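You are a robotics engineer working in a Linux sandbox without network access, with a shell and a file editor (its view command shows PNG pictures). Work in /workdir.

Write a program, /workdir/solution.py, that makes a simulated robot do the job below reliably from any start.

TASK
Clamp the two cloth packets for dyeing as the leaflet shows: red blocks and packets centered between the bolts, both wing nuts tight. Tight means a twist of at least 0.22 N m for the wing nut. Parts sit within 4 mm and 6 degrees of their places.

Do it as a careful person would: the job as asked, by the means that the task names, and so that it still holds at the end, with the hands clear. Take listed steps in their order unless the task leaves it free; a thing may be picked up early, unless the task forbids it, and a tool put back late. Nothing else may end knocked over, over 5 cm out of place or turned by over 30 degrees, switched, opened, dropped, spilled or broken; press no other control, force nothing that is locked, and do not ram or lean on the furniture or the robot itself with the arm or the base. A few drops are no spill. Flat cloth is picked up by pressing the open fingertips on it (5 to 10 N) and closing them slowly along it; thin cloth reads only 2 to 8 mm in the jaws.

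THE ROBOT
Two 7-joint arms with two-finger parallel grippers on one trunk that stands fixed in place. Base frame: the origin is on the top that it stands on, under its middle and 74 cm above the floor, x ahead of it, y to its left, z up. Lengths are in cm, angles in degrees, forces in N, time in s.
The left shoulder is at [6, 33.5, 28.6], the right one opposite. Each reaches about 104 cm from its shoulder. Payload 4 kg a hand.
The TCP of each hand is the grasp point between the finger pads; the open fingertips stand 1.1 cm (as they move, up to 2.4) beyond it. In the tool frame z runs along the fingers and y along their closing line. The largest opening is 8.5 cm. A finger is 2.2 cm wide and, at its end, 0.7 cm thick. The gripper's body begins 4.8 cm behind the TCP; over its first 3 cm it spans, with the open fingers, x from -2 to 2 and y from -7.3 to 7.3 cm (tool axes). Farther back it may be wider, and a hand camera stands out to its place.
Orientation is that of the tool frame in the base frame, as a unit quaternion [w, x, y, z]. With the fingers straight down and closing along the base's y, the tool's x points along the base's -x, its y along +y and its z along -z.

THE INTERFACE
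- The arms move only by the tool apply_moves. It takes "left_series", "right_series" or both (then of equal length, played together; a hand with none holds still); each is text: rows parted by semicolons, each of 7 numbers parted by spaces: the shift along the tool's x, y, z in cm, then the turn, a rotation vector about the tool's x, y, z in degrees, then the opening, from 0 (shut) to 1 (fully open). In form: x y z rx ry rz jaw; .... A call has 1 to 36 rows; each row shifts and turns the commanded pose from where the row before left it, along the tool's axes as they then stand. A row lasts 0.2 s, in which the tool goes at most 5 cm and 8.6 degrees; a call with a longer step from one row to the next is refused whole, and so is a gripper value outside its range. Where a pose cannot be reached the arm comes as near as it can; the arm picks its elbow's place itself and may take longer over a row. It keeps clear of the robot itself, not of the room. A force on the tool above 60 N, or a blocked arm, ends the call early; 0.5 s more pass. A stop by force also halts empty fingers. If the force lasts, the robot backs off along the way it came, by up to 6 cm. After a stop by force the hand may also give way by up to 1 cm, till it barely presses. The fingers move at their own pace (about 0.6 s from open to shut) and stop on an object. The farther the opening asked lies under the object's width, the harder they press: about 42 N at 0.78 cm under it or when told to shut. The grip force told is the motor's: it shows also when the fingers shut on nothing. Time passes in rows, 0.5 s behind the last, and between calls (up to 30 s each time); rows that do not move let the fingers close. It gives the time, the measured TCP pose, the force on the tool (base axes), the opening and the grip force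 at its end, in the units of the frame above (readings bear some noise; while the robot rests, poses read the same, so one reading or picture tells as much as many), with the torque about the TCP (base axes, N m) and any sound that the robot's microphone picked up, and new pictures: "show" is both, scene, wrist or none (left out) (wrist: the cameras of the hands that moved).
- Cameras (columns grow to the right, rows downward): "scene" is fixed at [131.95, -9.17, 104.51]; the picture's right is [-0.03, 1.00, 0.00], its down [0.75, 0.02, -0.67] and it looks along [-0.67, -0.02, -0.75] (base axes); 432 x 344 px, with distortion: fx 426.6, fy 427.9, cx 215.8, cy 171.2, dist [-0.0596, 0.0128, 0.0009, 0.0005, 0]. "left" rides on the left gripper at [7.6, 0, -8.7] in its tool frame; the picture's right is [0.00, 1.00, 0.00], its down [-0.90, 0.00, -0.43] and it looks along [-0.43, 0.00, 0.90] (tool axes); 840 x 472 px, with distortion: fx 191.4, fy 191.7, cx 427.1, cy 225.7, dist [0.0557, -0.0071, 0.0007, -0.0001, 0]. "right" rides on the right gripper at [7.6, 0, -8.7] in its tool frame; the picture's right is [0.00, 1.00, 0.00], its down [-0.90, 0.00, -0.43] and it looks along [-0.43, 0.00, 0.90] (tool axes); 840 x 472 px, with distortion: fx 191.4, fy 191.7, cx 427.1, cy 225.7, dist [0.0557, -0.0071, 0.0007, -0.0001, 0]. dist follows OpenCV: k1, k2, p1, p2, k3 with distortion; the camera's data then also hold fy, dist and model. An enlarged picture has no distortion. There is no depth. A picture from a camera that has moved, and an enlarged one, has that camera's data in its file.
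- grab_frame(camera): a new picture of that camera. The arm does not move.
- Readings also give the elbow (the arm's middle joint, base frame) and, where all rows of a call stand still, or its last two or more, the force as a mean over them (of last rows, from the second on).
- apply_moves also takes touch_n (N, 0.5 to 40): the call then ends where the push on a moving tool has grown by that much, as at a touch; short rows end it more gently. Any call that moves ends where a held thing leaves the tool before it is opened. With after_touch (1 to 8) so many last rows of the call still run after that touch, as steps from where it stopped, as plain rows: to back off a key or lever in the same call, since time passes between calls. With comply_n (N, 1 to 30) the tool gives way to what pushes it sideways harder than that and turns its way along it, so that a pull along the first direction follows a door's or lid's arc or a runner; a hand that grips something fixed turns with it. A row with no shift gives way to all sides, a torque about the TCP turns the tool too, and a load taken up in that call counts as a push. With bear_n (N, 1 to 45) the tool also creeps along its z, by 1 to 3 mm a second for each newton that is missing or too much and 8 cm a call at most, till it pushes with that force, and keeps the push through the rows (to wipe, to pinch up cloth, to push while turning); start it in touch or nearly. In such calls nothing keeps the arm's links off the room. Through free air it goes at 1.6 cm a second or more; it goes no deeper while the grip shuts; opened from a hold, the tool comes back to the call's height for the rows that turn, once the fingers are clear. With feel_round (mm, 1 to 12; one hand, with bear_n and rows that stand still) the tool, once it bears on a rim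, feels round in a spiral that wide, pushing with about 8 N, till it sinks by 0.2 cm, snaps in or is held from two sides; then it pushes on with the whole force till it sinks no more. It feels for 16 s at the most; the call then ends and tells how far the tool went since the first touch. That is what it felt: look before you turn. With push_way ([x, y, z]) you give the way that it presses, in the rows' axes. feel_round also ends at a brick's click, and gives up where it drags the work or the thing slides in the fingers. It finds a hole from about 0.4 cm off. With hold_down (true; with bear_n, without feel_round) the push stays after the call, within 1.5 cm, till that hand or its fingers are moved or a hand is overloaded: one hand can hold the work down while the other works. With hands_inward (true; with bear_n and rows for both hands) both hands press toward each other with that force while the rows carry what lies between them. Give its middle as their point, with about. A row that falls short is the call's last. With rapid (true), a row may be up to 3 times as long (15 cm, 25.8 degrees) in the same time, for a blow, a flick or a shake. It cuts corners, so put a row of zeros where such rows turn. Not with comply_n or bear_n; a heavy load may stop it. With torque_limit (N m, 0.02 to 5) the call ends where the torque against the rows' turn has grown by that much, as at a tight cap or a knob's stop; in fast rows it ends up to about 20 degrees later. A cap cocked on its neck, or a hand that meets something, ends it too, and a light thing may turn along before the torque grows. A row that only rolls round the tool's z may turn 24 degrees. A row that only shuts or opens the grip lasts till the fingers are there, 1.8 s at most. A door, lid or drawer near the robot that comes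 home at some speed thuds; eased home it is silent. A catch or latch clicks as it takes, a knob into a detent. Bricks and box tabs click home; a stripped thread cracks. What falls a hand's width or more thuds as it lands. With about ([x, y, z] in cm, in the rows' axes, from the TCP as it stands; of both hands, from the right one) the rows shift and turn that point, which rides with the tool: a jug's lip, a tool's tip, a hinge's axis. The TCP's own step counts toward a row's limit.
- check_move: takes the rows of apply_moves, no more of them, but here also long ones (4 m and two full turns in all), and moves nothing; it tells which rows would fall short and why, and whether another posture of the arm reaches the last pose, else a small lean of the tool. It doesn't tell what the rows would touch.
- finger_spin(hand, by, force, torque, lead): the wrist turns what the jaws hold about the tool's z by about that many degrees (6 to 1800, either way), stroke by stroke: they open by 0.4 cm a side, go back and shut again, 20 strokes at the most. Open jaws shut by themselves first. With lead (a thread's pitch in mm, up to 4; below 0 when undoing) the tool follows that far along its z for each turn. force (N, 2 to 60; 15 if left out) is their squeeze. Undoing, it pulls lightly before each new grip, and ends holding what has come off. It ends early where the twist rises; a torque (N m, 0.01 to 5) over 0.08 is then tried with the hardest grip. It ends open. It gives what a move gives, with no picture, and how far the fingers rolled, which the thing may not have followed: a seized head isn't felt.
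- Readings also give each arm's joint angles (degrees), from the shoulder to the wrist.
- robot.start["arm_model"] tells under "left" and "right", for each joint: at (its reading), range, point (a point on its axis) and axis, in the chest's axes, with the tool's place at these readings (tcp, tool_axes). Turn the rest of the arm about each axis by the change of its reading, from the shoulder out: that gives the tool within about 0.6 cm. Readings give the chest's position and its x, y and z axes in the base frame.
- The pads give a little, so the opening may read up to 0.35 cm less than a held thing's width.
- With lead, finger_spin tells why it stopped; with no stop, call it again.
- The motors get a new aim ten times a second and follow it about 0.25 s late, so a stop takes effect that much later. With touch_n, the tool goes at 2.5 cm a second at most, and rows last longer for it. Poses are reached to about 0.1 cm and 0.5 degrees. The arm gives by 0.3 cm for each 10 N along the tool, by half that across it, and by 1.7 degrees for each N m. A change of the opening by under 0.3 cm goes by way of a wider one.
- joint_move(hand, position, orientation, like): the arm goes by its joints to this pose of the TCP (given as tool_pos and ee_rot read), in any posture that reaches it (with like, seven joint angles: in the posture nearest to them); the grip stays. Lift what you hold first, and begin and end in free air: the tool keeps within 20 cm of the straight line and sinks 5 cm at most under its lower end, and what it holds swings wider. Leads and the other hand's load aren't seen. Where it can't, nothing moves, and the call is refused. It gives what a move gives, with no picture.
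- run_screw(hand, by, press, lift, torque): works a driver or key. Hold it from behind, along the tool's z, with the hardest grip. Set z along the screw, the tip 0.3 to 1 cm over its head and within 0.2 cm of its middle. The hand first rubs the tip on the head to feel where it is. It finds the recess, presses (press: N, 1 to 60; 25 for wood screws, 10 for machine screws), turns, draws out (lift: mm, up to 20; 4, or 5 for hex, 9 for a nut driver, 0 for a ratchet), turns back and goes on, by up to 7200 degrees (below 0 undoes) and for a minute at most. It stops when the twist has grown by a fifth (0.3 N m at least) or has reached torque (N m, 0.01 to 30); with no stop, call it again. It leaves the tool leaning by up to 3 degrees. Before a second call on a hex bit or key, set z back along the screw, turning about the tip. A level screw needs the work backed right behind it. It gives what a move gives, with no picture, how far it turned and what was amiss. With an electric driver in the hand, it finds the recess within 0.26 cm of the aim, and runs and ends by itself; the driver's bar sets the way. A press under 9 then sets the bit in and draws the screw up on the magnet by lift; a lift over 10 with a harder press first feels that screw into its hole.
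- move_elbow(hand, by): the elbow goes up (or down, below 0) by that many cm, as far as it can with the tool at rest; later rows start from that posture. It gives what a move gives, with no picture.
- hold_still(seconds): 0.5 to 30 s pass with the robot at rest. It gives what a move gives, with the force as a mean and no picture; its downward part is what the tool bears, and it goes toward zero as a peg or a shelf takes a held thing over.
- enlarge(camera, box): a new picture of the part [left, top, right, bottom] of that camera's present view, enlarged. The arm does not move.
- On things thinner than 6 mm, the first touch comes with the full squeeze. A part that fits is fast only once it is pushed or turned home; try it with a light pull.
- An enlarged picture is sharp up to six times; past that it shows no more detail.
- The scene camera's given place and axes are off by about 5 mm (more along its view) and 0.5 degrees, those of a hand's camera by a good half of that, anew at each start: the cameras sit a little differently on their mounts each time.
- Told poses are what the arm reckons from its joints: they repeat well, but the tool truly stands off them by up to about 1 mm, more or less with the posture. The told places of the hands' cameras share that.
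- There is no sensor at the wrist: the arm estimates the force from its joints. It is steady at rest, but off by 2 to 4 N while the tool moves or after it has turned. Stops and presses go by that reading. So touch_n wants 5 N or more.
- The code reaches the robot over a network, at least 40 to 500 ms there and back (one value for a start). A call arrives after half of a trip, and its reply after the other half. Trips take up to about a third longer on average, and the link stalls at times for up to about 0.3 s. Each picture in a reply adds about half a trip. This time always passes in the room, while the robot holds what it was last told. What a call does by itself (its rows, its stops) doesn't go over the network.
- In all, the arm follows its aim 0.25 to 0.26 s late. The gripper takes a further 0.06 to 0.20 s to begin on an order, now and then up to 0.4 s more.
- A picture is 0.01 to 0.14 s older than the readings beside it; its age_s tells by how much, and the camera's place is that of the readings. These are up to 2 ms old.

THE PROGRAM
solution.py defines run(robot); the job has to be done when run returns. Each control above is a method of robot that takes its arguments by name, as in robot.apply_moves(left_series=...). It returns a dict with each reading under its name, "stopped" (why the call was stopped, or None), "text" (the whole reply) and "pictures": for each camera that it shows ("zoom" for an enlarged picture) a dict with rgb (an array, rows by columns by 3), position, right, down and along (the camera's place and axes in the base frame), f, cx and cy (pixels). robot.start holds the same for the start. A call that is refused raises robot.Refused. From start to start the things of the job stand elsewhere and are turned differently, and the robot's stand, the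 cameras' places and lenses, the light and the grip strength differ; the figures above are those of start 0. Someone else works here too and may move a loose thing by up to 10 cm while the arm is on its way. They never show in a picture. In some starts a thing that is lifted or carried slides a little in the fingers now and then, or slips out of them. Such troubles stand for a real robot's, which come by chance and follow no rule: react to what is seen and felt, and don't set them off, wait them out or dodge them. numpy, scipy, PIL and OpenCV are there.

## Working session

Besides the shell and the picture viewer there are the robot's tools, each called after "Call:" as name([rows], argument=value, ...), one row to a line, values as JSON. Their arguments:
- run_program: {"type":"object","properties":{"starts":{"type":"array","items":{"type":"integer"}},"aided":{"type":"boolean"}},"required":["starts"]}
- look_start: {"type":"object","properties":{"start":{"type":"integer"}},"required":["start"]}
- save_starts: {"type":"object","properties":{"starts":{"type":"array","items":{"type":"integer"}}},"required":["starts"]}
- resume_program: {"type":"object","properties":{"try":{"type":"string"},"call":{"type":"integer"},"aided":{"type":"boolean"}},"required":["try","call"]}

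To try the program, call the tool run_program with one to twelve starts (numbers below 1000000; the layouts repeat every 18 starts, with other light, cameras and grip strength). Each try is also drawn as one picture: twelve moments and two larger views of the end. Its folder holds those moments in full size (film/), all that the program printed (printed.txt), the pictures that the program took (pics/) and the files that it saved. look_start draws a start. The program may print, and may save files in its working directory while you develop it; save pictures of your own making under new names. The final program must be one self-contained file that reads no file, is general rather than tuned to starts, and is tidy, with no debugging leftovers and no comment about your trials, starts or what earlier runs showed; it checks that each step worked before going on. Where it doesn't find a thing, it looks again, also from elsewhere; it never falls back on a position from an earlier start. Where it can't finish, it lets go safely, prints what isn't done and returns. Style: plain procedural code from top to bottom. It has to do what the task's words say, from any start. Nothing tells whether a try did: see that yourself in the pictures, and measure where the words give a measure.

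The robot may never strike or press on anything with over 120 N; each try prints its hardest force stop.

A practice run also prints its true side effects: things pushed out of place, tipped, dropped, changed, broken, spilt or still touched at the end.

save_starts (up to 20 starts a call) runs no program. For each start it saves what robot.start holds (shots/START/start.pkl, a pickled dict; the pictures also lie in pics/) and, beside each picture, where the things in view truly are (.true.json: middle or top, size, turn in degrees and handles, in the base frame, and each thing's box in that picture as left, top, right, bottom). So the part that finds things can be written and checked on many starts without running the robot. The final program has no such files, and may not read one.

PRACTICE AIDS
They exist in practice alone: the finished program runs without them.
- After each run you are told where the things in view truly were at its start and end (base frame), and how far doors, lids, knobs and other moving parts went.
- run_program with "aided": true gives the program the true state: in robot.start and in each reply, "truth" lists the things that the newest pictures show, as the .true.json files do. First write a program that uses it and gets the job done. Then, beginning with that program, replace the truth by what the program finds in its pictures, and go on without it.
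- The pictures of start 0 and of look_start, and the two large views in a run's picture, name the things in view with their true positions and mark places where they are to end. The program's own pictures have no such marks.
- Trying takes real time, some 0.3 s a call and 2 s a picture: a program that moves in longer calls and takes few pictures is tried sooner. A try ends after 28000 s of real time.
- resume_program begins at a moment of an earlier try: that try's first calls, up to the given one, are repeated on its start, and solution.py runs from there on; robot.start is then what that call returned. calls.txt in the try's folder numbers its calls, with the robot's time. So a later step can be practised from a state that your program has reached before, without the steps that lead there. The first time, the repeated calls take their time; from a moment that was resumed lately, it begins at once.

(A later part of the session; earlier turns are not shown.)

```bash
cd /workdir && sed -n '331,800p' src/c_task.py; cat src/hooks.py; cat build.sh mkexp.py tl.py; cat dev/e1.py
```

```text
    start = tool(hand) @ held
    view = look(hand)
    points = grid(upright(state['base'][:3, 3]), 40, 0.5)
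    free = cv2.morphologyEx(sample(view['mat'], project(view, points)), cv2.MORPH_CLOSE, np.ones((2, 2), np.uint8))
    local = transform(np.linalg.inv(state['base']), points)
    far = [np.linalg.norm(points[..., :2] - state['shoulder'][name][:2], axis=2) for name in (hand, *HANDS)]
    cost = (0.1 * np.linalg.norm(points - start[:3, 3], axis=2) + 3 * np.maximum(0, far[0] - 68)
            + 0.3 * np.maximum(0, np.maximum(*far[1:]) - 68) + 0.5 * np.maximum(0, 35 - far[0]))
    cost += 3 * np.maximum(0, np.minimum(19 - abs(local[..., 0]), 11 - abs(local[..., 1])))
    options = []
    for turn in (0,) if kind in ROUND else (0, -15, 15, -30, 30, -45, 45):
        total = cost + abs(turn) / 30 + 100 * (1 - mean_under(free, footprint(kind, heading(start) + turn, 0.5) < 3))
        index = np.unravel_index(total.argmin(), total.shape)
        options.append((total[index], upright(points[index], heading(start) + turn)))
    place = min(options, key=lambda option: option[0])[1]
    travel(hand, shift(z=3) @ place @ np.linalg.inv(held))
    lower(hand, 3.6, 6, stride=0.2)
    release(hand, KIT[kind][2] + 2)
    move(hand, way_up(hand, CRUISE))
    return place


def let_go():
    """Frees the working hand after a mishap and lifts it clear. Returns where it laid a part."""
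    laid = None
    for hand in sorted(state['working']):
        if state['held'] and opening(hand) > 0.5:
            laid = set_down(hand)
        elif state['jaw'][hand] < 2.2:
            release(hand, opening(hand) + 1.5)
        state['held'] = None
        move(hand, way_up(hand, CRUISE))
    return laid


def carry(hand, goal, side):
    """Takes the held part low to the clamp's side, and from there no higher than needed to the goal."""
    def free(poses):
        return list(itertools.takewhile(lambda pose: clearance(pose, opening(hand)) > 0.9, poses))

    corner = state['aim'][hand]
    x, y, _ = between(state['base'], corner)[:3, 3]
    if abs(x) > 12 or abs(y) > 6:
        beside = goal.copy()
        beside[:3, 3] = *transform(state['base'], [side * BOLT_X, np.sign(y) * 10.5, 0])[:2], corner[2, 3]
        corner = ([corner] + free(line(hand, corner, within_reach(hand, beside), 2)))[-1]
    for z in np.arange(max(goal[2, 3], corner[2, 3]), CRUISE + 2):
        raised = [within_reach(hand, at_height(pose, z)) for pose in (corner, goal)]
        way = line(hand, *raised, 1.5)
        if len(free(way)) == len(way):
            break
    move(hand, corner, *raised, goal, stride=3)


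def place(hand, kind, level, side):
    """Brings the held part to its place on the clamp and lets go once it rests there."""
    _, length, width, height = KIT[kind]
    away = outward(hand, on_base(side * BOLT_X, level))
    angle = away + wrap(heading(state['base']) - away, 180)
    near = 1 if abs(wrap(angle - heading(state['base']))) < 90 else -1
    aside = shift(y=4 * near * np.sign(between(state['base'], tool(hand))[1, 3]) * (kind == 'bar'))
    if side:
        angle, near, aside = away + (125 + FLAT_ANGLE) * (kind == 'nut'), side, shift(-4, 1.5 * (kind == 'nut'))
    clear = BOLT_TOP + 1.2 if kind in HOLE_RADIUS else level + 2
    held = state['held'][1]
    carry(hand, within_reach(hand, upright(on_base(side * BOLT_X, clear)[:3, 3], angle) @ aside @ np.linalg.inv(held)), side)

    pose = tool(hand) @ held
    view = look_at(hand, np.vstack([box(pose, max(length / 2, 2) + 0.8, width / 2 + 0.6, -0.5, height + 1),
                                    box(on_base(near * BOLT_X, BOLT_TOP), 1.3, 1.3)]))
    pose = measure_held(view, kind, pose) if abs(opening(hand) - width) < 0.3 else None
    if pose is None:
        raise RuntimeError('the %s has shifted in the fingers' % kind)
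    held = between(tool(hand), pose)
    state['held'] = (kind, held)
    if tilt(held) > {'nut': 6, 'washer': 40}.get(kind, 15):
        raise RuntimeError('the %s sits askew in the fingers' % kind)
    if not fix_bolt(view, near):
        raise RuntimeError('the bolt is no longer where it was')
    if tilt(held) < 3 or side:
        held = shift(*held[:3, 3]) @ FINGERS_DOWN @ shift(rz=heading(FINGERS_DOWN @ held))

    target = upright(on_base(side * BOLT_X, clear - 0.6)[:3, 3], angle) @ np.linalg.inv(held)
    move(hand, shift(z=0.6) @ target, target, stride=2)
    settle(hand, target, 0.05 if kind in HOLE_RADIUS else 0.1)
    lower(hand, (tool(hand) @ held)[2, 3] - level + 0.6, 8 if kind == 'bar' else 6, stride=0.08 if side else 0.12)
    if (tool(hand) @ held)[2, 3] > (BOLT_TOP - 0.2 if kind == 'washer' else level + 0.6):
        raise RuntimeError('the %s does not go down to its place' % kind)
    if kind == 'nut':
        start_nut(hand, held)
    release(hand, NUT_OPENING if kind == 'nut' else width + 1.4)


def install(kind, level, side):
    """Fetches one part and puts it in its place, till a look at the clamp shows it there."""
    carried, guess = False, None
    for _ in range(12):
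        try:
            goal, part, view = on_base(side * BOLT_X, level), None, None
            if carried:
                hand = best_hand(goal, goal)
                part = find_on_clamp(hand, kind, level, side)
                goal, carried = on_base(side * BOLT_X, level), False
            if part is None:
                hand, part, view = find_loose(kind, goal, guess)
            elif apart(part, goal) < (0.7 if side else 0.25) and (kind in ROUND or abs(wrap(heading(part) - heading(goal), 180)) < 3):
                return
            if kind == 'bar':
                sight_base(hand)
            held = pick(hand, kind, part, view)
            askew = (tilt(held) > 2 and kind != 'washer') or opening(hand) > KIT[kind][2] + 0.2
            if askew or spare_reach(hand, at_height(goal, CRUISE) @ FINGERS_DOWN) < 0:
                guess = set_down(hand)
            else:
                carried, guess = True, None
                place(hand, kind, level, side)
        except (RuntimeError, state['robot'].Refused) as trouble:
            print('Trying again:', trouble)
            guess = let_go()
    raise RuntimeError('the %s could not be put in its place' % kind)


# ---------------------------------------------------------------- the wing nuts

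def rolls(pose, angle, stride, width):
    """A course that rolls the hand about its own axis; above 0 it screws a nut down."""
    turns = np.linspace(0, angle, int(abs(angle) / stride - 1e-6) + 2)[1:]
    return [(pose @ shift(rz=turn), width) for turn in turns]


def start_nut(hand, held):
    """Turns the held nut about its own axis, pressing lightly, so that the thread takes it."""
    axis, height = shift(*held[:2, 3]), tool(hand)[2, 3]
    course = [(pose @ np.linalg.inv(axis), 0) for pose, _ in rolls(state['aim'][hand] @ axis, 250, 8, 0)]
    if play(hand, course, bear_n=4) or tool(hand)[2, 3] < height - 0.5:
        raise RuntimeError('the nut does not start on its bolt')


def reach_nut(hand, side):
    """Brings the open hand round the nut on this bolt. Returns the nut's height."""
    rough = on_base(side * BOLT_X, state['nuts'][side])
    travel(hand, over(hand, rough, outward(hand, rough), CAMERA_X))
    above = look_at(hand, box(rough, 3, 3, 1, 1))
    nut = measure(above, 'nut', rough)
    if nut is None:
        raise RuntimeError('a nut does not show on its bolt')
    middle = outward(hand, nut) + 20
    angle = middle + wrap(heading(nut) - FLAT_ANGLE - middle, 180)
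    travel(hand, over(hand, nut, angle, 0, CRUISE - 1), NUT_OPENING)

    # The rays from two places to the bore meet at its true height.
    bore = nut @ shift(z=KIT['nut'][3])
    aside = look_at(hand, box(bore, 2, 2))
    second = find_circle(aside, bore, HOLE_RADIUS['nut'], 0.6)
    if second is None:
        raise RuntimeError('a nut does not show on its bolt')
    eyes = [view['pose'][:3, 3] for view in (above, aside)]
    rays = [found[:3, 3] - eye for found, eye in zip((bore, second), eyes)]
    shares = np.linalg.lstsq(np.column_stack([rays[0], -rays[1]]), eyes[1] - eyes[0], rcond=None)[0]
    x, y, z = (eyes[0] + shares[0] * rays[0] + eyes[1] + shares[1] * rays[1]) / 2 - [0, 0, KIT['nut'][3]]
    state['nuts'][side] = z = np.clip(z, NUT_SEAT, BOLT_TOP)
    state['base'] = shift(*[x, y] - rough[:2, 3]) @ state['base']

    grasp = upright([x, y, z + 0.4 + tip_depth(KIT['nut'][2])], angle) @ FINGERS_DOWN
    settle(hand, at_height(grasp, CRUISE - 1), 0.1)
    if lower(hand, tool(hand)[2, 3] - grasp[2, 3], 8, stride=0.4) and tool(hand)[2, 3] > grasp[2, 3] + 0.3:
        raise RuntimeError('the fingers met something beside a nut')
    settle(hand, grasp, 0.07)
    return z


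def grip_nut(hand):
    """Shuts the fingers on the nut's hub, half a turn further back if the wrist has run out."""
    aim, course = state['aim'][hand], []
    if swing(hand, aim) < -75:
        course = [(aim, NUT_OPENING)] + rolls(aim, -180, 22.5, NUT_OPENING)
        aim = course[-1][0]
        course.append((aim, NUT_OPENING))
    if play(hand, course + [(aim, 0)]) or not 1.2 < opening(hand) < 1.9:
        raise RuntimeError('the fingers did not close well on a nut')


def run_down(side):
    """Screws the nut down till it is close over its washer."""
    bolt = on_base(side * BOLT_X, BOLT_TOP)
    hand = best_hand(bolt, bolt)
    for _ in range(5):
        z = reach_nut(hand, side)
        angle = min((z - NUT_SEAT) / PITCH * 360 - 270, 1620)
        if angle < 150:
            return
        while angle > 20:
            grip_nut(hand)
            aim = state['aim'][hand]
            stroke = min(angle, swing(hand, aim) + 90)
            pressed = aim @ shift(z=PITCH * stroke / 360)
            if play(hand, [(pressed, 0)] + rolls(pressed, stroke, 20, 0)):
                raise RuntimeError('a nut does not turn freely')
            angle -= stroke
        release(hand, NUT_OPENING)
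    raise RuntimeError('a nut does not run down its bolt')


def torque(hand):
    """The torque about the vertical that the tool bears at rest."""
    return np.mean([call('hold_still', seconds=0.5)[hand + '_wrist_torque'][2] for _ in range(2)])


def hold_base(hand, side):
    """Presses the loose base down at one end. The hand leans to keep clear of the bar."""
    sight_base(hand)
    edge = upright(on_base(side * 9.8, BASE_TOP + 0.7)[:3, 3], crosswise(hand)) @ shift(-3.7)
    pose = edge @ shift(ry=-35) @ shift(1.1, 0, tip_depth(0)) @ FINGERS_DOWN
    travel(hand, pose @ shift(z=-3), 0)
    move(hand, pose, stride=1.5)
    lower(hand, 1.2, 6, stride=0.2)
    downward = [round(float(value), 3) for value in -tool(hand)[2, :3]]
    play(hand, [(state['aim'][hand], 0)] * 5, bear_n=12, push_way=downward, hold_down=True)
    if abs(tool(hand)[2, 3] - pose[2, 3] + 0.7) > 0.45:
        raise RuntimeError('the fingers do not rest on the base')


def turn_tight(hand, side):
    """Turns the nut in steps till it bears the twist. Returns how far it went.

    The torque reading drifts as the wrist turns, so the twist is taken from how far the reading
    falls when the fingers open.
    """
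    reach_nut(hand, side)
    turned = 0
    while turned < 1260:
        grip_nut(hand)
        lowest, step, rise = state['now'][hand + '_wrist_torque'][2], 6, 0
        while rise < TWIST and swing(hand, state['aim'][hand]) > (-120 if rise > 0.2 else -90):
            course = rolls(state['aim'][hand], step, 8, 0)
            if play(hand, course + course[-1:] * 2):
                raise RuntimeError('a nut does not turn')
            reading = state['now'][hand + '_wrist_torque'][2]
            turned, lowest = turned + step, min(lowest, reading)
            rise = reading - lowest
            step = 8 if rise > 0.2 else 16
        held = torque(hand)
        set_opening(hand, NUT_OPENING)
        if held - torque(hand) > TWIST - 0.06:
            return turned
    raise RuntimeError('a nut does not come tight')


def tighten(side):
    """Tightens one nut while the other hand holds the base. Returns how far the nut went."""
    hand, helper = HANDS if on_base(side, 0)[1, 3] > state['base'][1, 3] else HANDS[::-1]
    try:
        hold_base(helper, -side)
        state['working'].discard(helper)
        return turn_tight(hand, side)
    finally:
        state['working'].add(helper)
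        move(helper, shift(z=0.8) @ state['aim'][helper] @ shift(z=-3), stride=1.5)
        let_go()


def keep_trying(step, side):
    for _ in range(3):
        try:
            return step(side)
        except (RuntimeError, state['robot'].Refused) as trouble:
            print('Trying again:', trouble)
            let_go()
            sight_base(best_hand(state['base'], state['base']))
    return step(side)


def tighten_both():
    """Tightens the nuts by turns, till one of them proves to have stayed tight."""
    for index, side in enumerate((-1, 1) * 4):
        if keep_trying(tighten, side) < 25 and index >= 2:
            return
    raise RuntimeError('the nuts do not stay tight')


# ---------------------------------------------------------------- the job

def begin(robot):
    start = robot.start
    state.clear()
    state.update(robot=robot, now=dict(start), working=set(HANDS), held=None, base=None, mat=None, top=BASE_TOP, nuts={},
                 aim={}, jaw={}, shoulder={}, wrist_way={}, lens={}, mount={}, mat_tone={})
    for hand in HANDS:
        arm = start['arm_model'][hand]
        state['shoulder'][hand] = np.add(start['chest position'], np.dot(arm['point'][1], start['chest axes']))
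        state['wrist_way'][hand] = -np.sign(np.dot(arm['axis'][6], arm['tool_axes'][2]))
        state['aim'][hand], state['jaw'][hand], state['mount'][hand] = tool(hand), FULL_OPENING, np.eye(4)
        view = as_view(start['pictures'][hand], hand)
        state['lens'][hand] = dict(view, in_tool=between(tool(hand), view['told']))


def run(robot):
    begin(robot)
    to_do = [kind for kind, _, _ in STEPS] + ['tightening the nuts']
    try:
        for hand in HANDS:
            park(hand)
        find_base()
        find_mat()
        for kind, level, side in STEPS:
            install(kind, level, side)
            state['top'] = max(state['top'], level + KIT[kind][3])
            if kind == 'nut':
                state['nuts'][side] = level
                keep_trying(run_down, side)
            to_do.pop(0)
        tighten_both()
        print('Done: the packets are clamped and both wing nuts are tight.')
    except (RuntimeError, LookupError, robot.Refused) as trouble:
        print('Gave up: %s. Not done: %s.' % (trouble, ', '.join(to_do)))
    try:
        let_go()
        for hand in sorted(state['working']):
            park(hand)
    except (RuntimeError, robot.Refused) as trouble:
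        print('The hands could not be taken clear:', trouble)


# ======== development hooks (not in the final program)
import pickle as _pk, time as _time, traceback as _tb
_LOG = open('log.txt', 'w')
_REC = []
np.set_printoptions(precision=2, suppress=True, linewidth=200)
def _log(*a):
    print('%6.1f' % state.get('now', {}).get('t', 0), *a, file=_LOG, flush=True)
def _fmt(v):
    if isinstance(v, np.ndarray) and v.shape == (4, 4):
        if v[2, 2] < 0: n = numbers(v @ FINGERS_DOWN); return 'D[%.2f %.2f %.2f|h%.1f t%.1f]' % (*v[:3, 3], heading(v), tilt(v))
        return '[%.2f %.2f %.2f|h%.1f t%.1f]' % (*v[:3, 3], heading(v), tilt(v))
    if isinstance(v, dict): return 'view%s' % v.get('n', '')
    if isinstance(v, (list, tuple)): return '(' + ' '.join(_fmt(x) for x in v) + ')'
    if isinstance(v, np.ndarray) and v.size > 8: return 'arr'
    if isinstance(v, float): return '%.2f' % v
    return str(v)
_NAMES = {'block': 'resist block', 'white packet': 'cloth packet', 'yellow packet': 'cloth packet', 'bar': 'clamp bar', 'washer': 'steel washer', 'nut': 'wing nut', 'base': 'clamp base'}
def _true(kind, near):
    T = [t for t in state['now'].get('truth') or [] if t['name'] == _NAMES[kind]]
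    if not T or near is None: return ''
    t = min(T, key=lambda t: np.linalg.norm(np.array(t['centre']) - near[:3, 3]))
    return 'TRUE %s y%s t%s z%s' % (t['centre'], t['yaw'], t['tilt'], t['foot_top_z'][0])
_N = [0]
_call0 = call
_prev = {}
def call(name, **a):
    r = _call0(name, **a); _N[0] += 1
    for h in HANDS:
        if h + '_series' in a:
            _log('   #%d' % _N[0], h[0], len(a[h + '_series'].split(';')), {k: v for k, v in a.items() if 'series' not in k} or '', _fmt(tool(h)), 'w', r[h + '_grip_width'], 'F', r[h + '_force'], 'Tz', r[h + '_wrist_torque'][2], 'J7', r[h + '_joint angles'][6], (r['stopped'] or '')[:150],
                 [l for l in r['text'].split('\n') if not l.startswith(('left', 'right', 'chest', 't:', 'stopped'))] or '')
    if r.get('truth'):
        s = sorted((t['name'][-6:], *t['centre'], t.get('yaw'), t.get('tilt')) for t in r['truth'] if t['name'] in _NAMES.values())
        ch = [x for x in s if x not in _prev]
        _prev.update({x: 1 for x in s})
        if ch: _log('        truth', ' '.join('%s(%s %s %s y%s t%s)' % x for x in ch))
    return r
_as_view0 = as_view
def as_view(picture, camera):
    v = _as_view0(picture, camera); v['n'] = _N[0]
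    _REC.append(dict(n=_N[0], camera=camera, pic={k: x for k, x in picture.items() if k != 'rgb'}, now={k: x for k, x in state['now'].items() if k not in ('pictures', 'text', 'arm_model')},
                     st=_pk.dumps({k: state[k] for k in ('base', 'mat', 'top', 'nuts', 'held', 'mount', 'mat_tone', 'shoulder')})))
    return v
def _wrap(name):
    f = globals()[name]
    def g(*a, **k):
        t0 = _time.process_time()
        if name in ('install', 'run_down', 'tighten', 'set_down', 'place', 'let_go', 'calibrate'): _log('==', name, _fmt(a))
        r = f(*a, **k)
        x = ''
        if name == 'measure': x = _true(a[1], r if r is not None else a[2])
        if name == 'measure_held': x = 'cm' + ('d ' + str(numbers(between(a[2], r))) if r is not None else '') + ' ' + _true(a[1], a[2])
        if name in ('fix_base', 'fix_bolt', 'calibrate', 'sight_bolt'): x = _fmt(state['base']) + ' ' + _true('base', state['base'])
        if name == 'find_mat': x = _fmt(state['mat'])
        if name == 'calibrate': x += str(numbers(state['mount'][a[0]]))
        if name == 'fit':
            if a[2]: _log('      fit', a[1], 'share %.2f' % r[1])
        elif name == 'find_circle': _log('      circle', _fmt(a[0]), a[2], _fmt(r))
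        else: _log(name, _fmt(a), '->', _fmt(r), x, 'c%.1f' % (_time.process_time() - t0))
        return r
    globals()[name] = g
for _n in 'install run_down tighten set_down place let_go calibrate measure measure_held fix_base fix_bolt find_mat fit find_circle spot plan_grasp pick reach_nut torque hold_base turn_tight find_on_clamp'.split(): _wrap(_n)
_print0 = print
def print(*a, **k):
    if 'file' not in k: _print0('%.0f' % state['now']['t'], *[str(x)[:110] for x in a]); _log('!!', *a)
    else: _print0(*a, **k)
_run0 = run
def run(robot):
    try: _run0(robot)
    except Exception:
        _log(_tb.format_exc()); _print0(_tb.format_exc()[-400:])
    _pk.dump(_REC, open('rec.pkl', 'wb'))
#!/bin/bash
cd /workdir; cat src/a_base.py src/b_vision.py src/c_task.py > src/main.py
if [ "$1" = dev ]; then cat src/main.py src/hooks.py $2 > solution.py; else cp src/main.py solution.py; fi
python3 -m py_compile solution.py && python3 -m pyflakes src/main.py 2>/dev/null; wc -l solution.py
"""mkexp.py RUN CALL exp.py : solution.py that resumes with the state recorded at or before CALL"""
import sys,pickle,glob,base64,os
run,n,f=sys.argv[1],int(sys.argv[2]),sys.argv[3]
d=glob.glob(f'/workdir/runs/{run}*')[0];R=[r for r in pickle.load(open(d+'/rec.pkl','rb')) if r['n']<=n]
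st=pickle.loads(R[-1]['st'])
s0=pickle.load(open('/workdir/shots/0/start.pkl','rb'))
import numpy as np
st['wrist_way']={h:-np.sign(np.dot(s0['arm_model'][h]['axis'][6],s0['arm_model'][h]['tool_axes'][2])) for h in ('left','right')}
os.system('/workdir/build.sh dev >/dev/null')
open('/workdir/solution.py','a').write(f'''
import base64
_ST=_pk.loads(base64.b64decode({base64.b64encode(pickle.dumps(st))!r}))
def resume(robot, hand):
    state.clear(); state.update(_ST)
    state.update(robot=robot, now=dict(robot.start), working={{hand}}, aim={{}}, jaw={{}}, lens={{}}, held=None)
    _N[0]={n}
    call('hold_still', seconds=0.5)
    for h in HANDS:
        v=look(h); state['lens'][h]=dict(v, in_tool=between(tool(h), v['told']))
        state['aim'][h], state['jaw'][h] = tool(h), opening(h)
def truth(kind, near):
    T=[t for t in state['now']['truth'] if t['name']==_NAMES[kind]]
    return min(T, key=lambda t: np.linalg.norm(np.array(t['centre'])-near[:3,3]))
'''+open(f).read()+'''
_run0 = experiment
''')
import sys,re
out=[]
for l in open(sys.argv[1]):
    if '== tighten' in l: out.append('\n'+l.strip()+' |')
    if not out: continue
    m=re.search(r'#\d+ (\w) (\d+) (.*?)D\[(\S+) (\S+) (\S+)\|h(\S+) .*w (\S+) F (\[.*?\]) Tz (\S+)',l)
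    if m and 1.3<float(m[8])<1.9: out.append(m[10])
    if m and 'bear' in m[3]: out.append('HOLD z%s F%s'%(m[6],m[9]))
    if ' torque (' in l: out.append('T'+l.split('->')[1].split()[0])
    if 'turn_tight' in l: out.append('=> '+l.split('->')[1].split()[0])
    if 'fix_base' in l: out.append('base'+l.split('TRUE')[-1][:28])
    if 'measure (' in l and 'nut' in l: out.append('nut'+l.split('TRUE')[-1][:28])
    if '!!' in l: out.append(l.strip())
print(*out)
def experiment(robot):
    h='left'; resume(robot,h)
    tighten_both()
```

```bash
cd /workdir && ls runs | tail -12; python3 tl.py runs/023_start3/log.txt; echo; python3 tl.py runs/022_start3/log.txt; ls runs/023_start3; cat runs/023_start3/printed.txt | tail -20
```

```text
017_start4
017_start5
017_start9
018_start0
019_start0
020_start0
021_start1
021_start2
021_start3
021_start6
022_start3
023_start3

583.4 == tighten (-1) | base [46.4, -9.8, 6.4] y90.0 t0  HOLD z5.86 F[-1.6, 0.8, 11.2] nut [46.4, -17.8, 12.0] y-87.0  -0.03 -0.07 -0.03 -0.05 0.04 -0.05 -0.03 0.04 -0.04 0.0 -0.01 T-0.04 T-0.03 -0.12 -0.05 -0.08 -0.17 -0.32 -0.13 -0.1 -0.04 -0.07 -0.08 0.04 -0.05 0.01 -0.03 -0.16 0.05 -0.22 T-0.21 T-0.06 0.04 -0.07 -0.01 -0.04 -0.03 -0.1 0.07 0.16 -0.08 0.27 0.29 0.15 0.24 0.27 0.71 T0.27 T-0.02 0.28 0.2 -0.13 0.15 0.18 0.2 0.08 0.09 0.63 T0.40 T0.01 0.45 0.72 T0.87 T-0.07 => 582 -0.13 -0.11 
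733.0 == tighten (1) | -0.22 base [46.3, -9.9, 6.4] y89.0 t0  HOLD z5.81 F[-2.4, -2.2, 13.0] -0.2 nut [46.4, -1.9, 12.0] y124.0 t -0.03 -0.01 -0.01 -0.12 -0.18 T-0.15 T-0.23 0.08 0.15 0.25 0.13 0.12 0.17 0.1 0.07 0.08 0.06 -0.09 0.01 -0.21 T-0.26 T-0.23 0.14 0.03 0.19 0.21 0.32 0.22 1.0 T0.98 T0.08 => 314 -0.06 -0.17 
828.7 == tighten (-1) | -0.17 base [46.5, -10.0, 6.4] y88.0 t0 HOLD z5.87 F[-2.6, 2.3, 12.5] -0.13 nut [46.2, -18.0, 11.9] y-156.0 0.08 0.23 0.45 0.45 0.6 T0.42 T-0.01 => 38 -0.07 0.0 
869.6 == tighten (1) | -0.12 base [46.5, -10.0, 6.4] y87.0 t0 HOLD z5.82 F[-3.1, -1.7, 12.5] -0.13 nut [46.9, -2.1, 11.9] y-177.0  -0.13 -0.34 901.3 !! Trying again: the arm does not reach its place base [46.5, -10.0, 6.4] y87.0 t0 
908.6 == tighten (1) | base [46.5, -10.0, 6.4] y87.0 t0 HOLD z5.82 F[-2.6, 0.0, 12.2] nut [46.9, -2.1, 11.9] y-177.0  -0.43 -0.23 935.7 !! Trying again: the arm does not reach its place base [46.5, -10.0, 6.4] y87.0 t0 
943.1 == tighten (1) | base [46.5, -10.0, 6.4] y87.0 t0 HOLD z5.80 F[-1.6, -0.6, 12.1] nut [46.9, -2.1, 11.9] y-177.0  -0.14 -0.19 970.9 !! Trying again: the arm does not reach its place base [46.5, -10.0, 6.4] y87.0 t0 
978.9 == tighten (1) | base [46.5, -10.0, 6.4] y87.0 t0 HOLD z6.60 F[-1.1, 0.6, 0.4] -0.01 -0.18


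calls.txt
film
film.png
log.txt
pics
printed.txt
rec.pkl
solution.py
901 Trying again: the arm does not reach its place
936 Trying again: the arm does not reach its place
971 Trying again: the arm does not reach its place
ing
    return step(side)
  File "solution.py", line 1233, in g
    r = f(*a, **k)
  File "solution.py", line 1114, in tighten
    hold_base(helper, -side)
    ~~~~~~~~~^^^^^^^^^^^^^^^
  File "solution.py", line 1233, in g
    r = f(*a, **k)
  File "solution.py", line 1081, in hold_base
    raise RuntimeError('the fingers do not rest on the base')
RuntimeError: the fingers do not rest on the base
```

```bash
cd /workdir && grep -v 'spot\|fit\|circle' runs/023_start3/log.txt | awk '$1>640 && $1<730' | cut -c1-260 | head -120
```

```text
 641.4    #316 r 4  D[46.35 -17.80 13.95|h15.1 t0.3] w 1.44 F [0.9, 1.0, -3.6] Tz -0.1 J7 -53.0  
 641.4         truth ng nut(46.4 -17.8 12.0 y38.0 t0)
 642.7    #317 r 3  D[46.35 -17.80 13.95|h6.9 t0.3] w 1.44 F [0.8, 0.5, -2.4] Tz -0.04 J7 -59.7  
 642.7         truth ng nut(46.4 -17.8 12.0 y30.0 t0)
 644.0    #318 r 3  D[46.35 -17.80 13.94|h-1.0 t0.3] w 1.44 F [1.2, 1.2, -2.2] Tz -0.07 J7 -66.8  
 644.0         truth ng nut(46.4 -17.8 12.0 y22.0 t0)
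 645.3    #319 r 3  D[46.36 -17.80 13.94|h-8.8 t0.3] w 1.44 F [1.6, -0.5, -1.1] Tz -0.08 J7 -73.2  
 645.3         truth ng nut(46.4 -17.8 12.0 y14.0 t0)
 646.6    #320 r 3  D[46.36 -17.79 13.94|h-17.1 t0.3] w 1.44 F [2.0, 0.3, -1.6] Tz 0.04 J7 -80.4  
 646.6         truth ng nut(46.4 -17.8 11.9 y6.0 t0)
 647.9    #321 r 3  D[46.36 -17.79 13.93|h-25.1 t0.3] w 1.44 F [0.0, 0.7, -1.6] Tz -0.05 J7 -86.9  
 647.9         truth ng nut(46.4 -17.8 11.9 y-2.0 t0)
 649.2    #322 r 3  D[46.36 -17.79 13.93|h-33.0 t0.3] w 1.44 F [1.8, 0.6, -1.7] Tz 0.01 J7 -93.7  
 649.2         truth ng nut(46.4 -17.8 11.9 y-10.0 t0)
 650.6    #323 r 3  D[46.36 -17.79 13.92|h-41.1 t0.3] w 1.44 F [0.8, -0.1, -2.3] Tz -0.03 J7 -100.2  
 650.6         truth ng nut(46.4 -17.8 11.9 y-18.0 t0)
 651.9    #324 r 3  D[46.36 -17.79 13.92|h-49.1 t0.4] w 1.44 F [-0.7, -0.3, -1.1] Tz -0.16 J7 -107.1  
 651.9         truth ng nut(46.4 -17.8 11.9 y-26.0 t0)
 653.4    #325 r 4  D[46.36 -17.78 13.91|h-65.0 t0.1] w 1.44 F [-0.1, 0.8, -2.2] Tz 0.05 J7 -120.6  
 653.4         truth ng nut(46.4 -17.8 11.9 y-42.0 t0)
 654.7    #326 r 3  D[46.37 -17.78 13.91|h-73.2 t0.0] w 1.44 F [1.1, 0.4, -1.5] Tz -0.22 J7 -127.0  
 654.7         truth ng nut(46.4 -17.8 11.9 y-50.0 t0)
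 657.1 torque (right) -> -0.21  c0.0
 658.6    #329 r 2  D[46.36 -17.78 13.96|h-73.2 t0.0] w 5.36 F [1.4, 0.6, -1.0] Tz -0.02 J7 -126.9  
 661.0 torque (right) -> -0.06  c0.0
 666.0    #332 r 11  D[46.39 -17.83 13.91|h107.0 t0.0] w 1.44 F [2.3, 0.4, -2.0] Tz 0.04 J7 28.4  
 667.3    #333 r 3  D[46.39 -17.83 13.91|h101.0 t0.2] w 1.44 F [0.6, -0.1, -3.1] Tz -0.07 J7 22.9  
 667.3         truth ng nut(46.4 -17.8 11.9 y-56.0 t0) washer(46.3 -17.9 10.8 y111.0 t0)
 668.9    #334 r 4  D[46.38 -17.83 13.91|h85.1 t0.1] w 1.44 F [0.8, -0.2, -0.8] Tz -0.01 J7 8.2  
 668.9         truth ng nut(46.4 -17.8 11.9 y-72.0 t0) washer(46.4 -17.9 10.8 y111.0 t0)
 671.1    #335 r 4  D[46.35 -17.82 13.91|h69.2 t0.3] w 1.44 F [-0.2, 0.9, -3.0] Tz -0.04 J7 -6.2  
 671.1         truth ng nut(46.4 -17.8 11.9 y-88.0 t0)
 672.6    #336 r 4  D[46.33 -17.79 13.95|h53.1 t0.3] w 1.44 F [-1.6, -0.9, -2.9] Tz -0.03 J7 -20.5  
 672.6         truth  block(46.3 -9.8 8.5 y-164.0 t0) ng nut(46.4 -17.8 12.0 y-104.0 t0) p base(46.4 -9.8 6.5 y90.0 t0) washer(46.4 -17.8 10.8 y111.0 t0)
 674.1    #337 r 4  D[46.31 -17.79 13.95|h37.1 t0.1] w 1.44 F [0.3, 2.0, -4.3] Tz -0.1 J7 -35.0  
 674.1         truth ng nut(46.4 -17.8 12.0 y-120.0 t0) ng nut(46.4 -1.8 11.9 y-125.0 t0)
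 675.6    #338 r 4  D[46.30 -17.79 13.94|h21.0 t0.2] w 1.44 F [2.0, 3.5, -2.9] Tz 0.07 J7 -49.1  
 675.6         truth ng nut(46.3 -17.8 12.0 y-136.0 t0)
 677.2    #339 r 4  D[46.27 -17.79 13.93|h5.0 t0.3] w 1.44 F [-2.1, 2.2, -3.6] Tz 0.16 J7 -62.8  
 677.2         truth  block(46.3 -9.8 8.5 y-165.0 t0) ng nut(46.3 -17.8 11.9 y-151.0 t0) p base(46.3 -9.8 6.5 y90.0 t0)
 678.5    #340 r 3  D[46.28 -17.78 13.94|h-3.0 t0.2] w 1.44 F [-0.4, 2.6, -4.9] Tz -0.08 J7 -69.8  
 678.5         truth ng nut(46.3 -17.8 12.0 y-159.0 t0) ng nut(46.4 -1.8 11.9 y-123.0 t0) washer(46.4 -17.8 10.8 y110.0 t0)
 680.0    #341 r 4  D[46.26 -17.80 13.91|h-18.6 t0.3] w 1.44 F [-4.0, 0.8, -2.1] Tz 0.27 J7 -83.2  
 680.0         truth ng nut(46.3 -17.8 11.9 y-174.0 t0) ng nut(46.4 -1.8 11.9 y-122.0 t0) p base(46.3 -9.9 6.4 y90.0 t0) packet(46.4 -9.9 5.4 y-90.0 t0) washer(46.3 -17.9 10.8 y110.0 t0) washer(46.3 -1.9 10.8 y128.0 t0)
 681.3    #342 r 3  D[46.26 -17.80 13.92|h-26.5 t0.3] w 1.47 F [-2.5, 3.0, -3.7] Tz 0.29 J7 -89.5  
 681.3         truth ng nut(46.3 -17.8 11.9 y179.0 t0)
 682.6    #343 r 3  D[46.28 -17.79 13.92|h-34.3 t0.1] w 1.47 F [-3.7, 1.6, -2.9] Tz 0.15 J7 -96.3  
 682.6         truth ng nut(46.3 -17.8 11.9 y171.0 t0) p base(46.3 -9.9 6.5 y90.0 t0)
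 683.9    #344 r 3  D[46.29 -17.80 13.92|h-42.1 t0.3] w 1.52 F [-5.3, 1.7, -2.4] Tz 0.24 J7 -102.5  
 683.9         truth ng nut(46.3 -17.8 11.9 y164.0 t0) ng nut(46.4 -1.8 11.9 y-121.0 t0)
 685.2    #345 r 3  D[46.28 -17.79 13.93|h-50.1 t0.3] w 1.52 F [-4.4, 0.7, -3.7] Tz 0.27 J7 -109.4  
 685.2         truth ng nut(46.3 -17.8 11.9 y156.0 t0)
 686.5    #346 r 3  D[46.27 -17.82 13.90|h-58.0 t0.2] w 1.57 F [-3.9, 1.5, -3.4] Tz 0.71 J7 -115.7  
 686.5         truth ng nut(46.3 -17.9 11.9 y149.0 t0) ng nut(46.4 -1.9 11.9 y-121.0 t0)
 687.7         truth washer(46.3 -17.9 10.7 y110.0 t0)
 688.9         truth ng nut(46.3 -17.9 11.9 y148.0 t0)
 688.9 torque (right) -> 0.27  c0.0
 691.2    #349 r 2  D[46.33 -17.80 13.98|h-59.1 t0.2] w 5.44 F [-0.4, 0.3, -0.2] Tz -0.06 J7 -116.7  
 691.2         truth mp bar(46.4 -9.9 9.9 y-90.0 t0)
 693.6 torque (right) -> -0.02  c0.0
 698.5    #352 r 11  D[46.29 -17.82 13.98|h121.2 t0.0] w 1.44 F [-1.7, -2.9, 0.8] Tz 0.28 J7 40.8  
 698.5         truth ng nut(46.3 -17.9 11.9 y146.0 t0) ng nut(46.4 -1.9 11.9 y-116.0 t0)
 699.8    #353 r 3  D[46.29 -17.81 13.98|h115.2 t0.4] w 1.44 F [-1.1, -1.2, -1.3] Tz 0.2 J7 35.5  
 699.8         truth ng nut(46.3 -17.9 11.9 y140.0 t0) ng nut(46.4 -1.9 11.9 y-108.0 t0)
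 701.4    #354 r 4  D[46.29 -17.81 13.97|h99.2 t0.2] w 1.44 F [-1.2, -0.5, -0.1] Tz -0.13 J7 20.4  
 701.4         truth ng nut(46.3 -17.9 11.9 y124.0 t0) ng nut(46.4 -1.9 12.0 y-87.0 t0)
 702.9    #355 r 4  D[46.30 -17.80 13.96|h83.0 t0.3] w 1.44 F [-0.1, -1.8, 3.2] Tz 0.15 J7 5.6  
 702.9         truth ng nut(46.3 -17.9 11.9 y107.0 t0) ng nut(46.4 -1.9 12.0 y-73.0 t0)
 704.2    #356 r 3  D[46.28 -17.81 13.94|h75.3 t0.2] w 1.44 F [-0.6, -2.0, 1.6] Tz 0.18 J7 -1.3  
 704.2         truth mp bar(46.4 -9.8 9.9 y-91.0 t0) ng nut(46.3 -17.9 11.9 y100.0 t0) ng nut(46.4 -1.9 12.0 y-56.0 t0) washer(46.4 -1.9 10.8 y128.0 t0)
 705.5    #357 r 3  D[46.26 -17.83 13.91|h67.2 t0.3] w 1.44 F [-1.7, -1.2, 3.8] Tz 0.2 J7 -9.2  
 705.5         truth  block(46.3 -9.7 8.4 y-164.0 t0) mp bar(46.4 -9.9 9.9 y-91.0 t0) ng nut(46.3 -17.9 11.9 y92.0 t0) ng nut(46.4 -1.9 12.0 y-43.0 t0)
 706.8    #358 r 3  D[46.29 -17.83 13.89|h59.1 t0.1] w 1.44 F [-2.7, -3.9, 1.9] Tz 0.08 J7 -16.2  
 706.8         truth ng nut(46.3 -17.9 11.9 y83.0 t0) ng nut(46.4 -1.9 12.0 y-27.0 t0) washer(46.4 -2.0 10.8 y128.0 t0)
 708.9    #359 r 3  D[46.31 -17.82 13.93|h51.3 t0.4] w 1.44 F [-3.4, -0.4, -1.6] Tz 0.09 J7 -22.9  
 708.9         truth  block(46.3 -9.7 8.4 y-164.0 t1) ng nut(46.3 -17.9 11.9 y75.0 t0) ng nut(46.4 -1.9 12.0 y6.0 t0)
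 710.2    #360 r 3  D[46.25 -17.84 13.99|h43.9 t0.3] w 1.57 F [-3.7, -1.5, -1.3] Tz 0.63 J7 -29.8  
 710.2         truth ng nut(46.2 -17.9 11.9 y71.0 t0) ng nut(46.4 -1.9 12.0 y28.0 t0) p base(46.3 -9.9 6.4 y89.0 t0) packet(46.4 -9.9 5.4 y-89.0 t0) washer(46.2 -17.9 10.7 y110.0 t0)
 711.4         truth mp bar(46.4 -9.9 9.9 y-91.0 t1) ng nut(46.4 -1.9 12.0 y48.0 t0) packet(46.4 -9.8 5.4 y-89.0 t0) washer(46.2 -18.0 10.7 y110.0 t0)
 712.6         truth ng nut(46.4 -1.9 12.0 y69.0 t0) washer(46.4 -2.0 10.9 y128.0 t1)
 712.6 torque (right) -> 0.40  c0.0
 714.9    #363 r 2  D[46.36 -17.84 13.93|h42.8 t0.1] w 5.47 F [0.6, 0.4, -2.6] Tz -0.02 J7 -30.7  
 714.9         truth ng nut(46.2 -17.9 11.9 y95.0 t0) ng nut(46.4 -1.9 12.0 y94.0 t0)
 716.1         truth ng nut(46.2 -17.9 11.9 y96.0 t0) ng nut(46.4 -1.9 12.0 y95.0 t0)
 717.3         truth  block(46.3 -9.6 8.4 y-164.0 t0) ng nut(46.2 -17.9 11.9 y98.0 t0) ng nut(46.4 -1.9 12.0 y96.0 t0) washer(46.2 -18.0 10.7 y109.0 t0) washer(46.4 -2.0 10.9 y128.0 t0)
 717.3 torque (right) -> 0.01  c0.0
 718.6    #366 r 1  D[46.35 -17.64 14.02|h43.8 t0.5] w 1.63 F [0.8, 2.6, -3.9] Tz 0.45 J7 -30.1  
 718.6         truth ng nut(46.2 -17.9 11.8 y71.0 t0) ng nut(46.4 -1.9 12.0 y103.0 t0) washer(46.2 -18.0 10.7 y110.0 t1)
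 719.9    #367 r 3  D[46.27 -17.70 14.01|h38.3 t0.4] w 1.84 F [-0.3, 3.2, 0.0] Tz 0.72 J7 -34.8  
 719.9         truth  block(46.3 -9.6 8.4 y-164.0 t1) ng nut(46.4 -1.9 12.0 y107.0 t0) washer(46.2 -18.0 10.7 y109.0 t1)
 721.2    #368 r 3  D[46.23 -17.77 13.96|h30.7 t0.2] w 2.27 F [-2.0, 1.2, 0.8] Tz 1.08 J7 -41.7  
 721.2         truth mp bar(46.3 -9.9 9.9 y-91.0 t1) ng nut(46.4 -1.9 12.0 y111.0 t0) packet(46.3 -9.8 7.0 y91.0 t0)
 722.4         truth ng nut(46.4 -1.9 12.0 y114.0 t0)
 723.6         truth ng nut(46.4 -1.9 12.0 y116.0 t0) washer(46.1 -18.0 10.7 y109.0 t1)
 723.6 torque (right) -> 0.87  c0.0
 725.1    #371 r 2  D[46.31 -17.78 13.94|h29.0 t0.1] w 5.41 F [-0.9, -0.3, -2.8] Tz -0.05 J7 -43.2  
 725.1         truth ng nut(46.2 -17.9 11.8 y72.0 t0) ng nut(46.4 -1.9 12.0 y118.0 t0)
 726.3         truth mp bar(46.3 -10.0 9.9 y-91.0 t1) ng nut(46.2 -17.9 11.8 y74.0 t0) ng nut(46.4 -1.9 12.0 y120.0 t0)
 727.5         truth ng nut(46.2 -17.9 11.8 y75.0 t0) ng nut(46.4 -1.9 12.0 y121.0 t0)
 727.5 torque (right) -> -0.07  c0.0
 727.5 turn_tight (right -1) -> 582  c0.9
 728.8    #374 l 3  D[40.39 0.10 8.55|h0.7 t35.1] w 0.0 F [1.4, -0.4, -1.7] Tz -0.05 J7 -127.3  
 728.8         truth ng nut(46.2 -17.9 11.9 y76.0 t0) ng nut(46.4 -1.9 12.0 y122.0 t0)
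 728.8 == let_go ()
```

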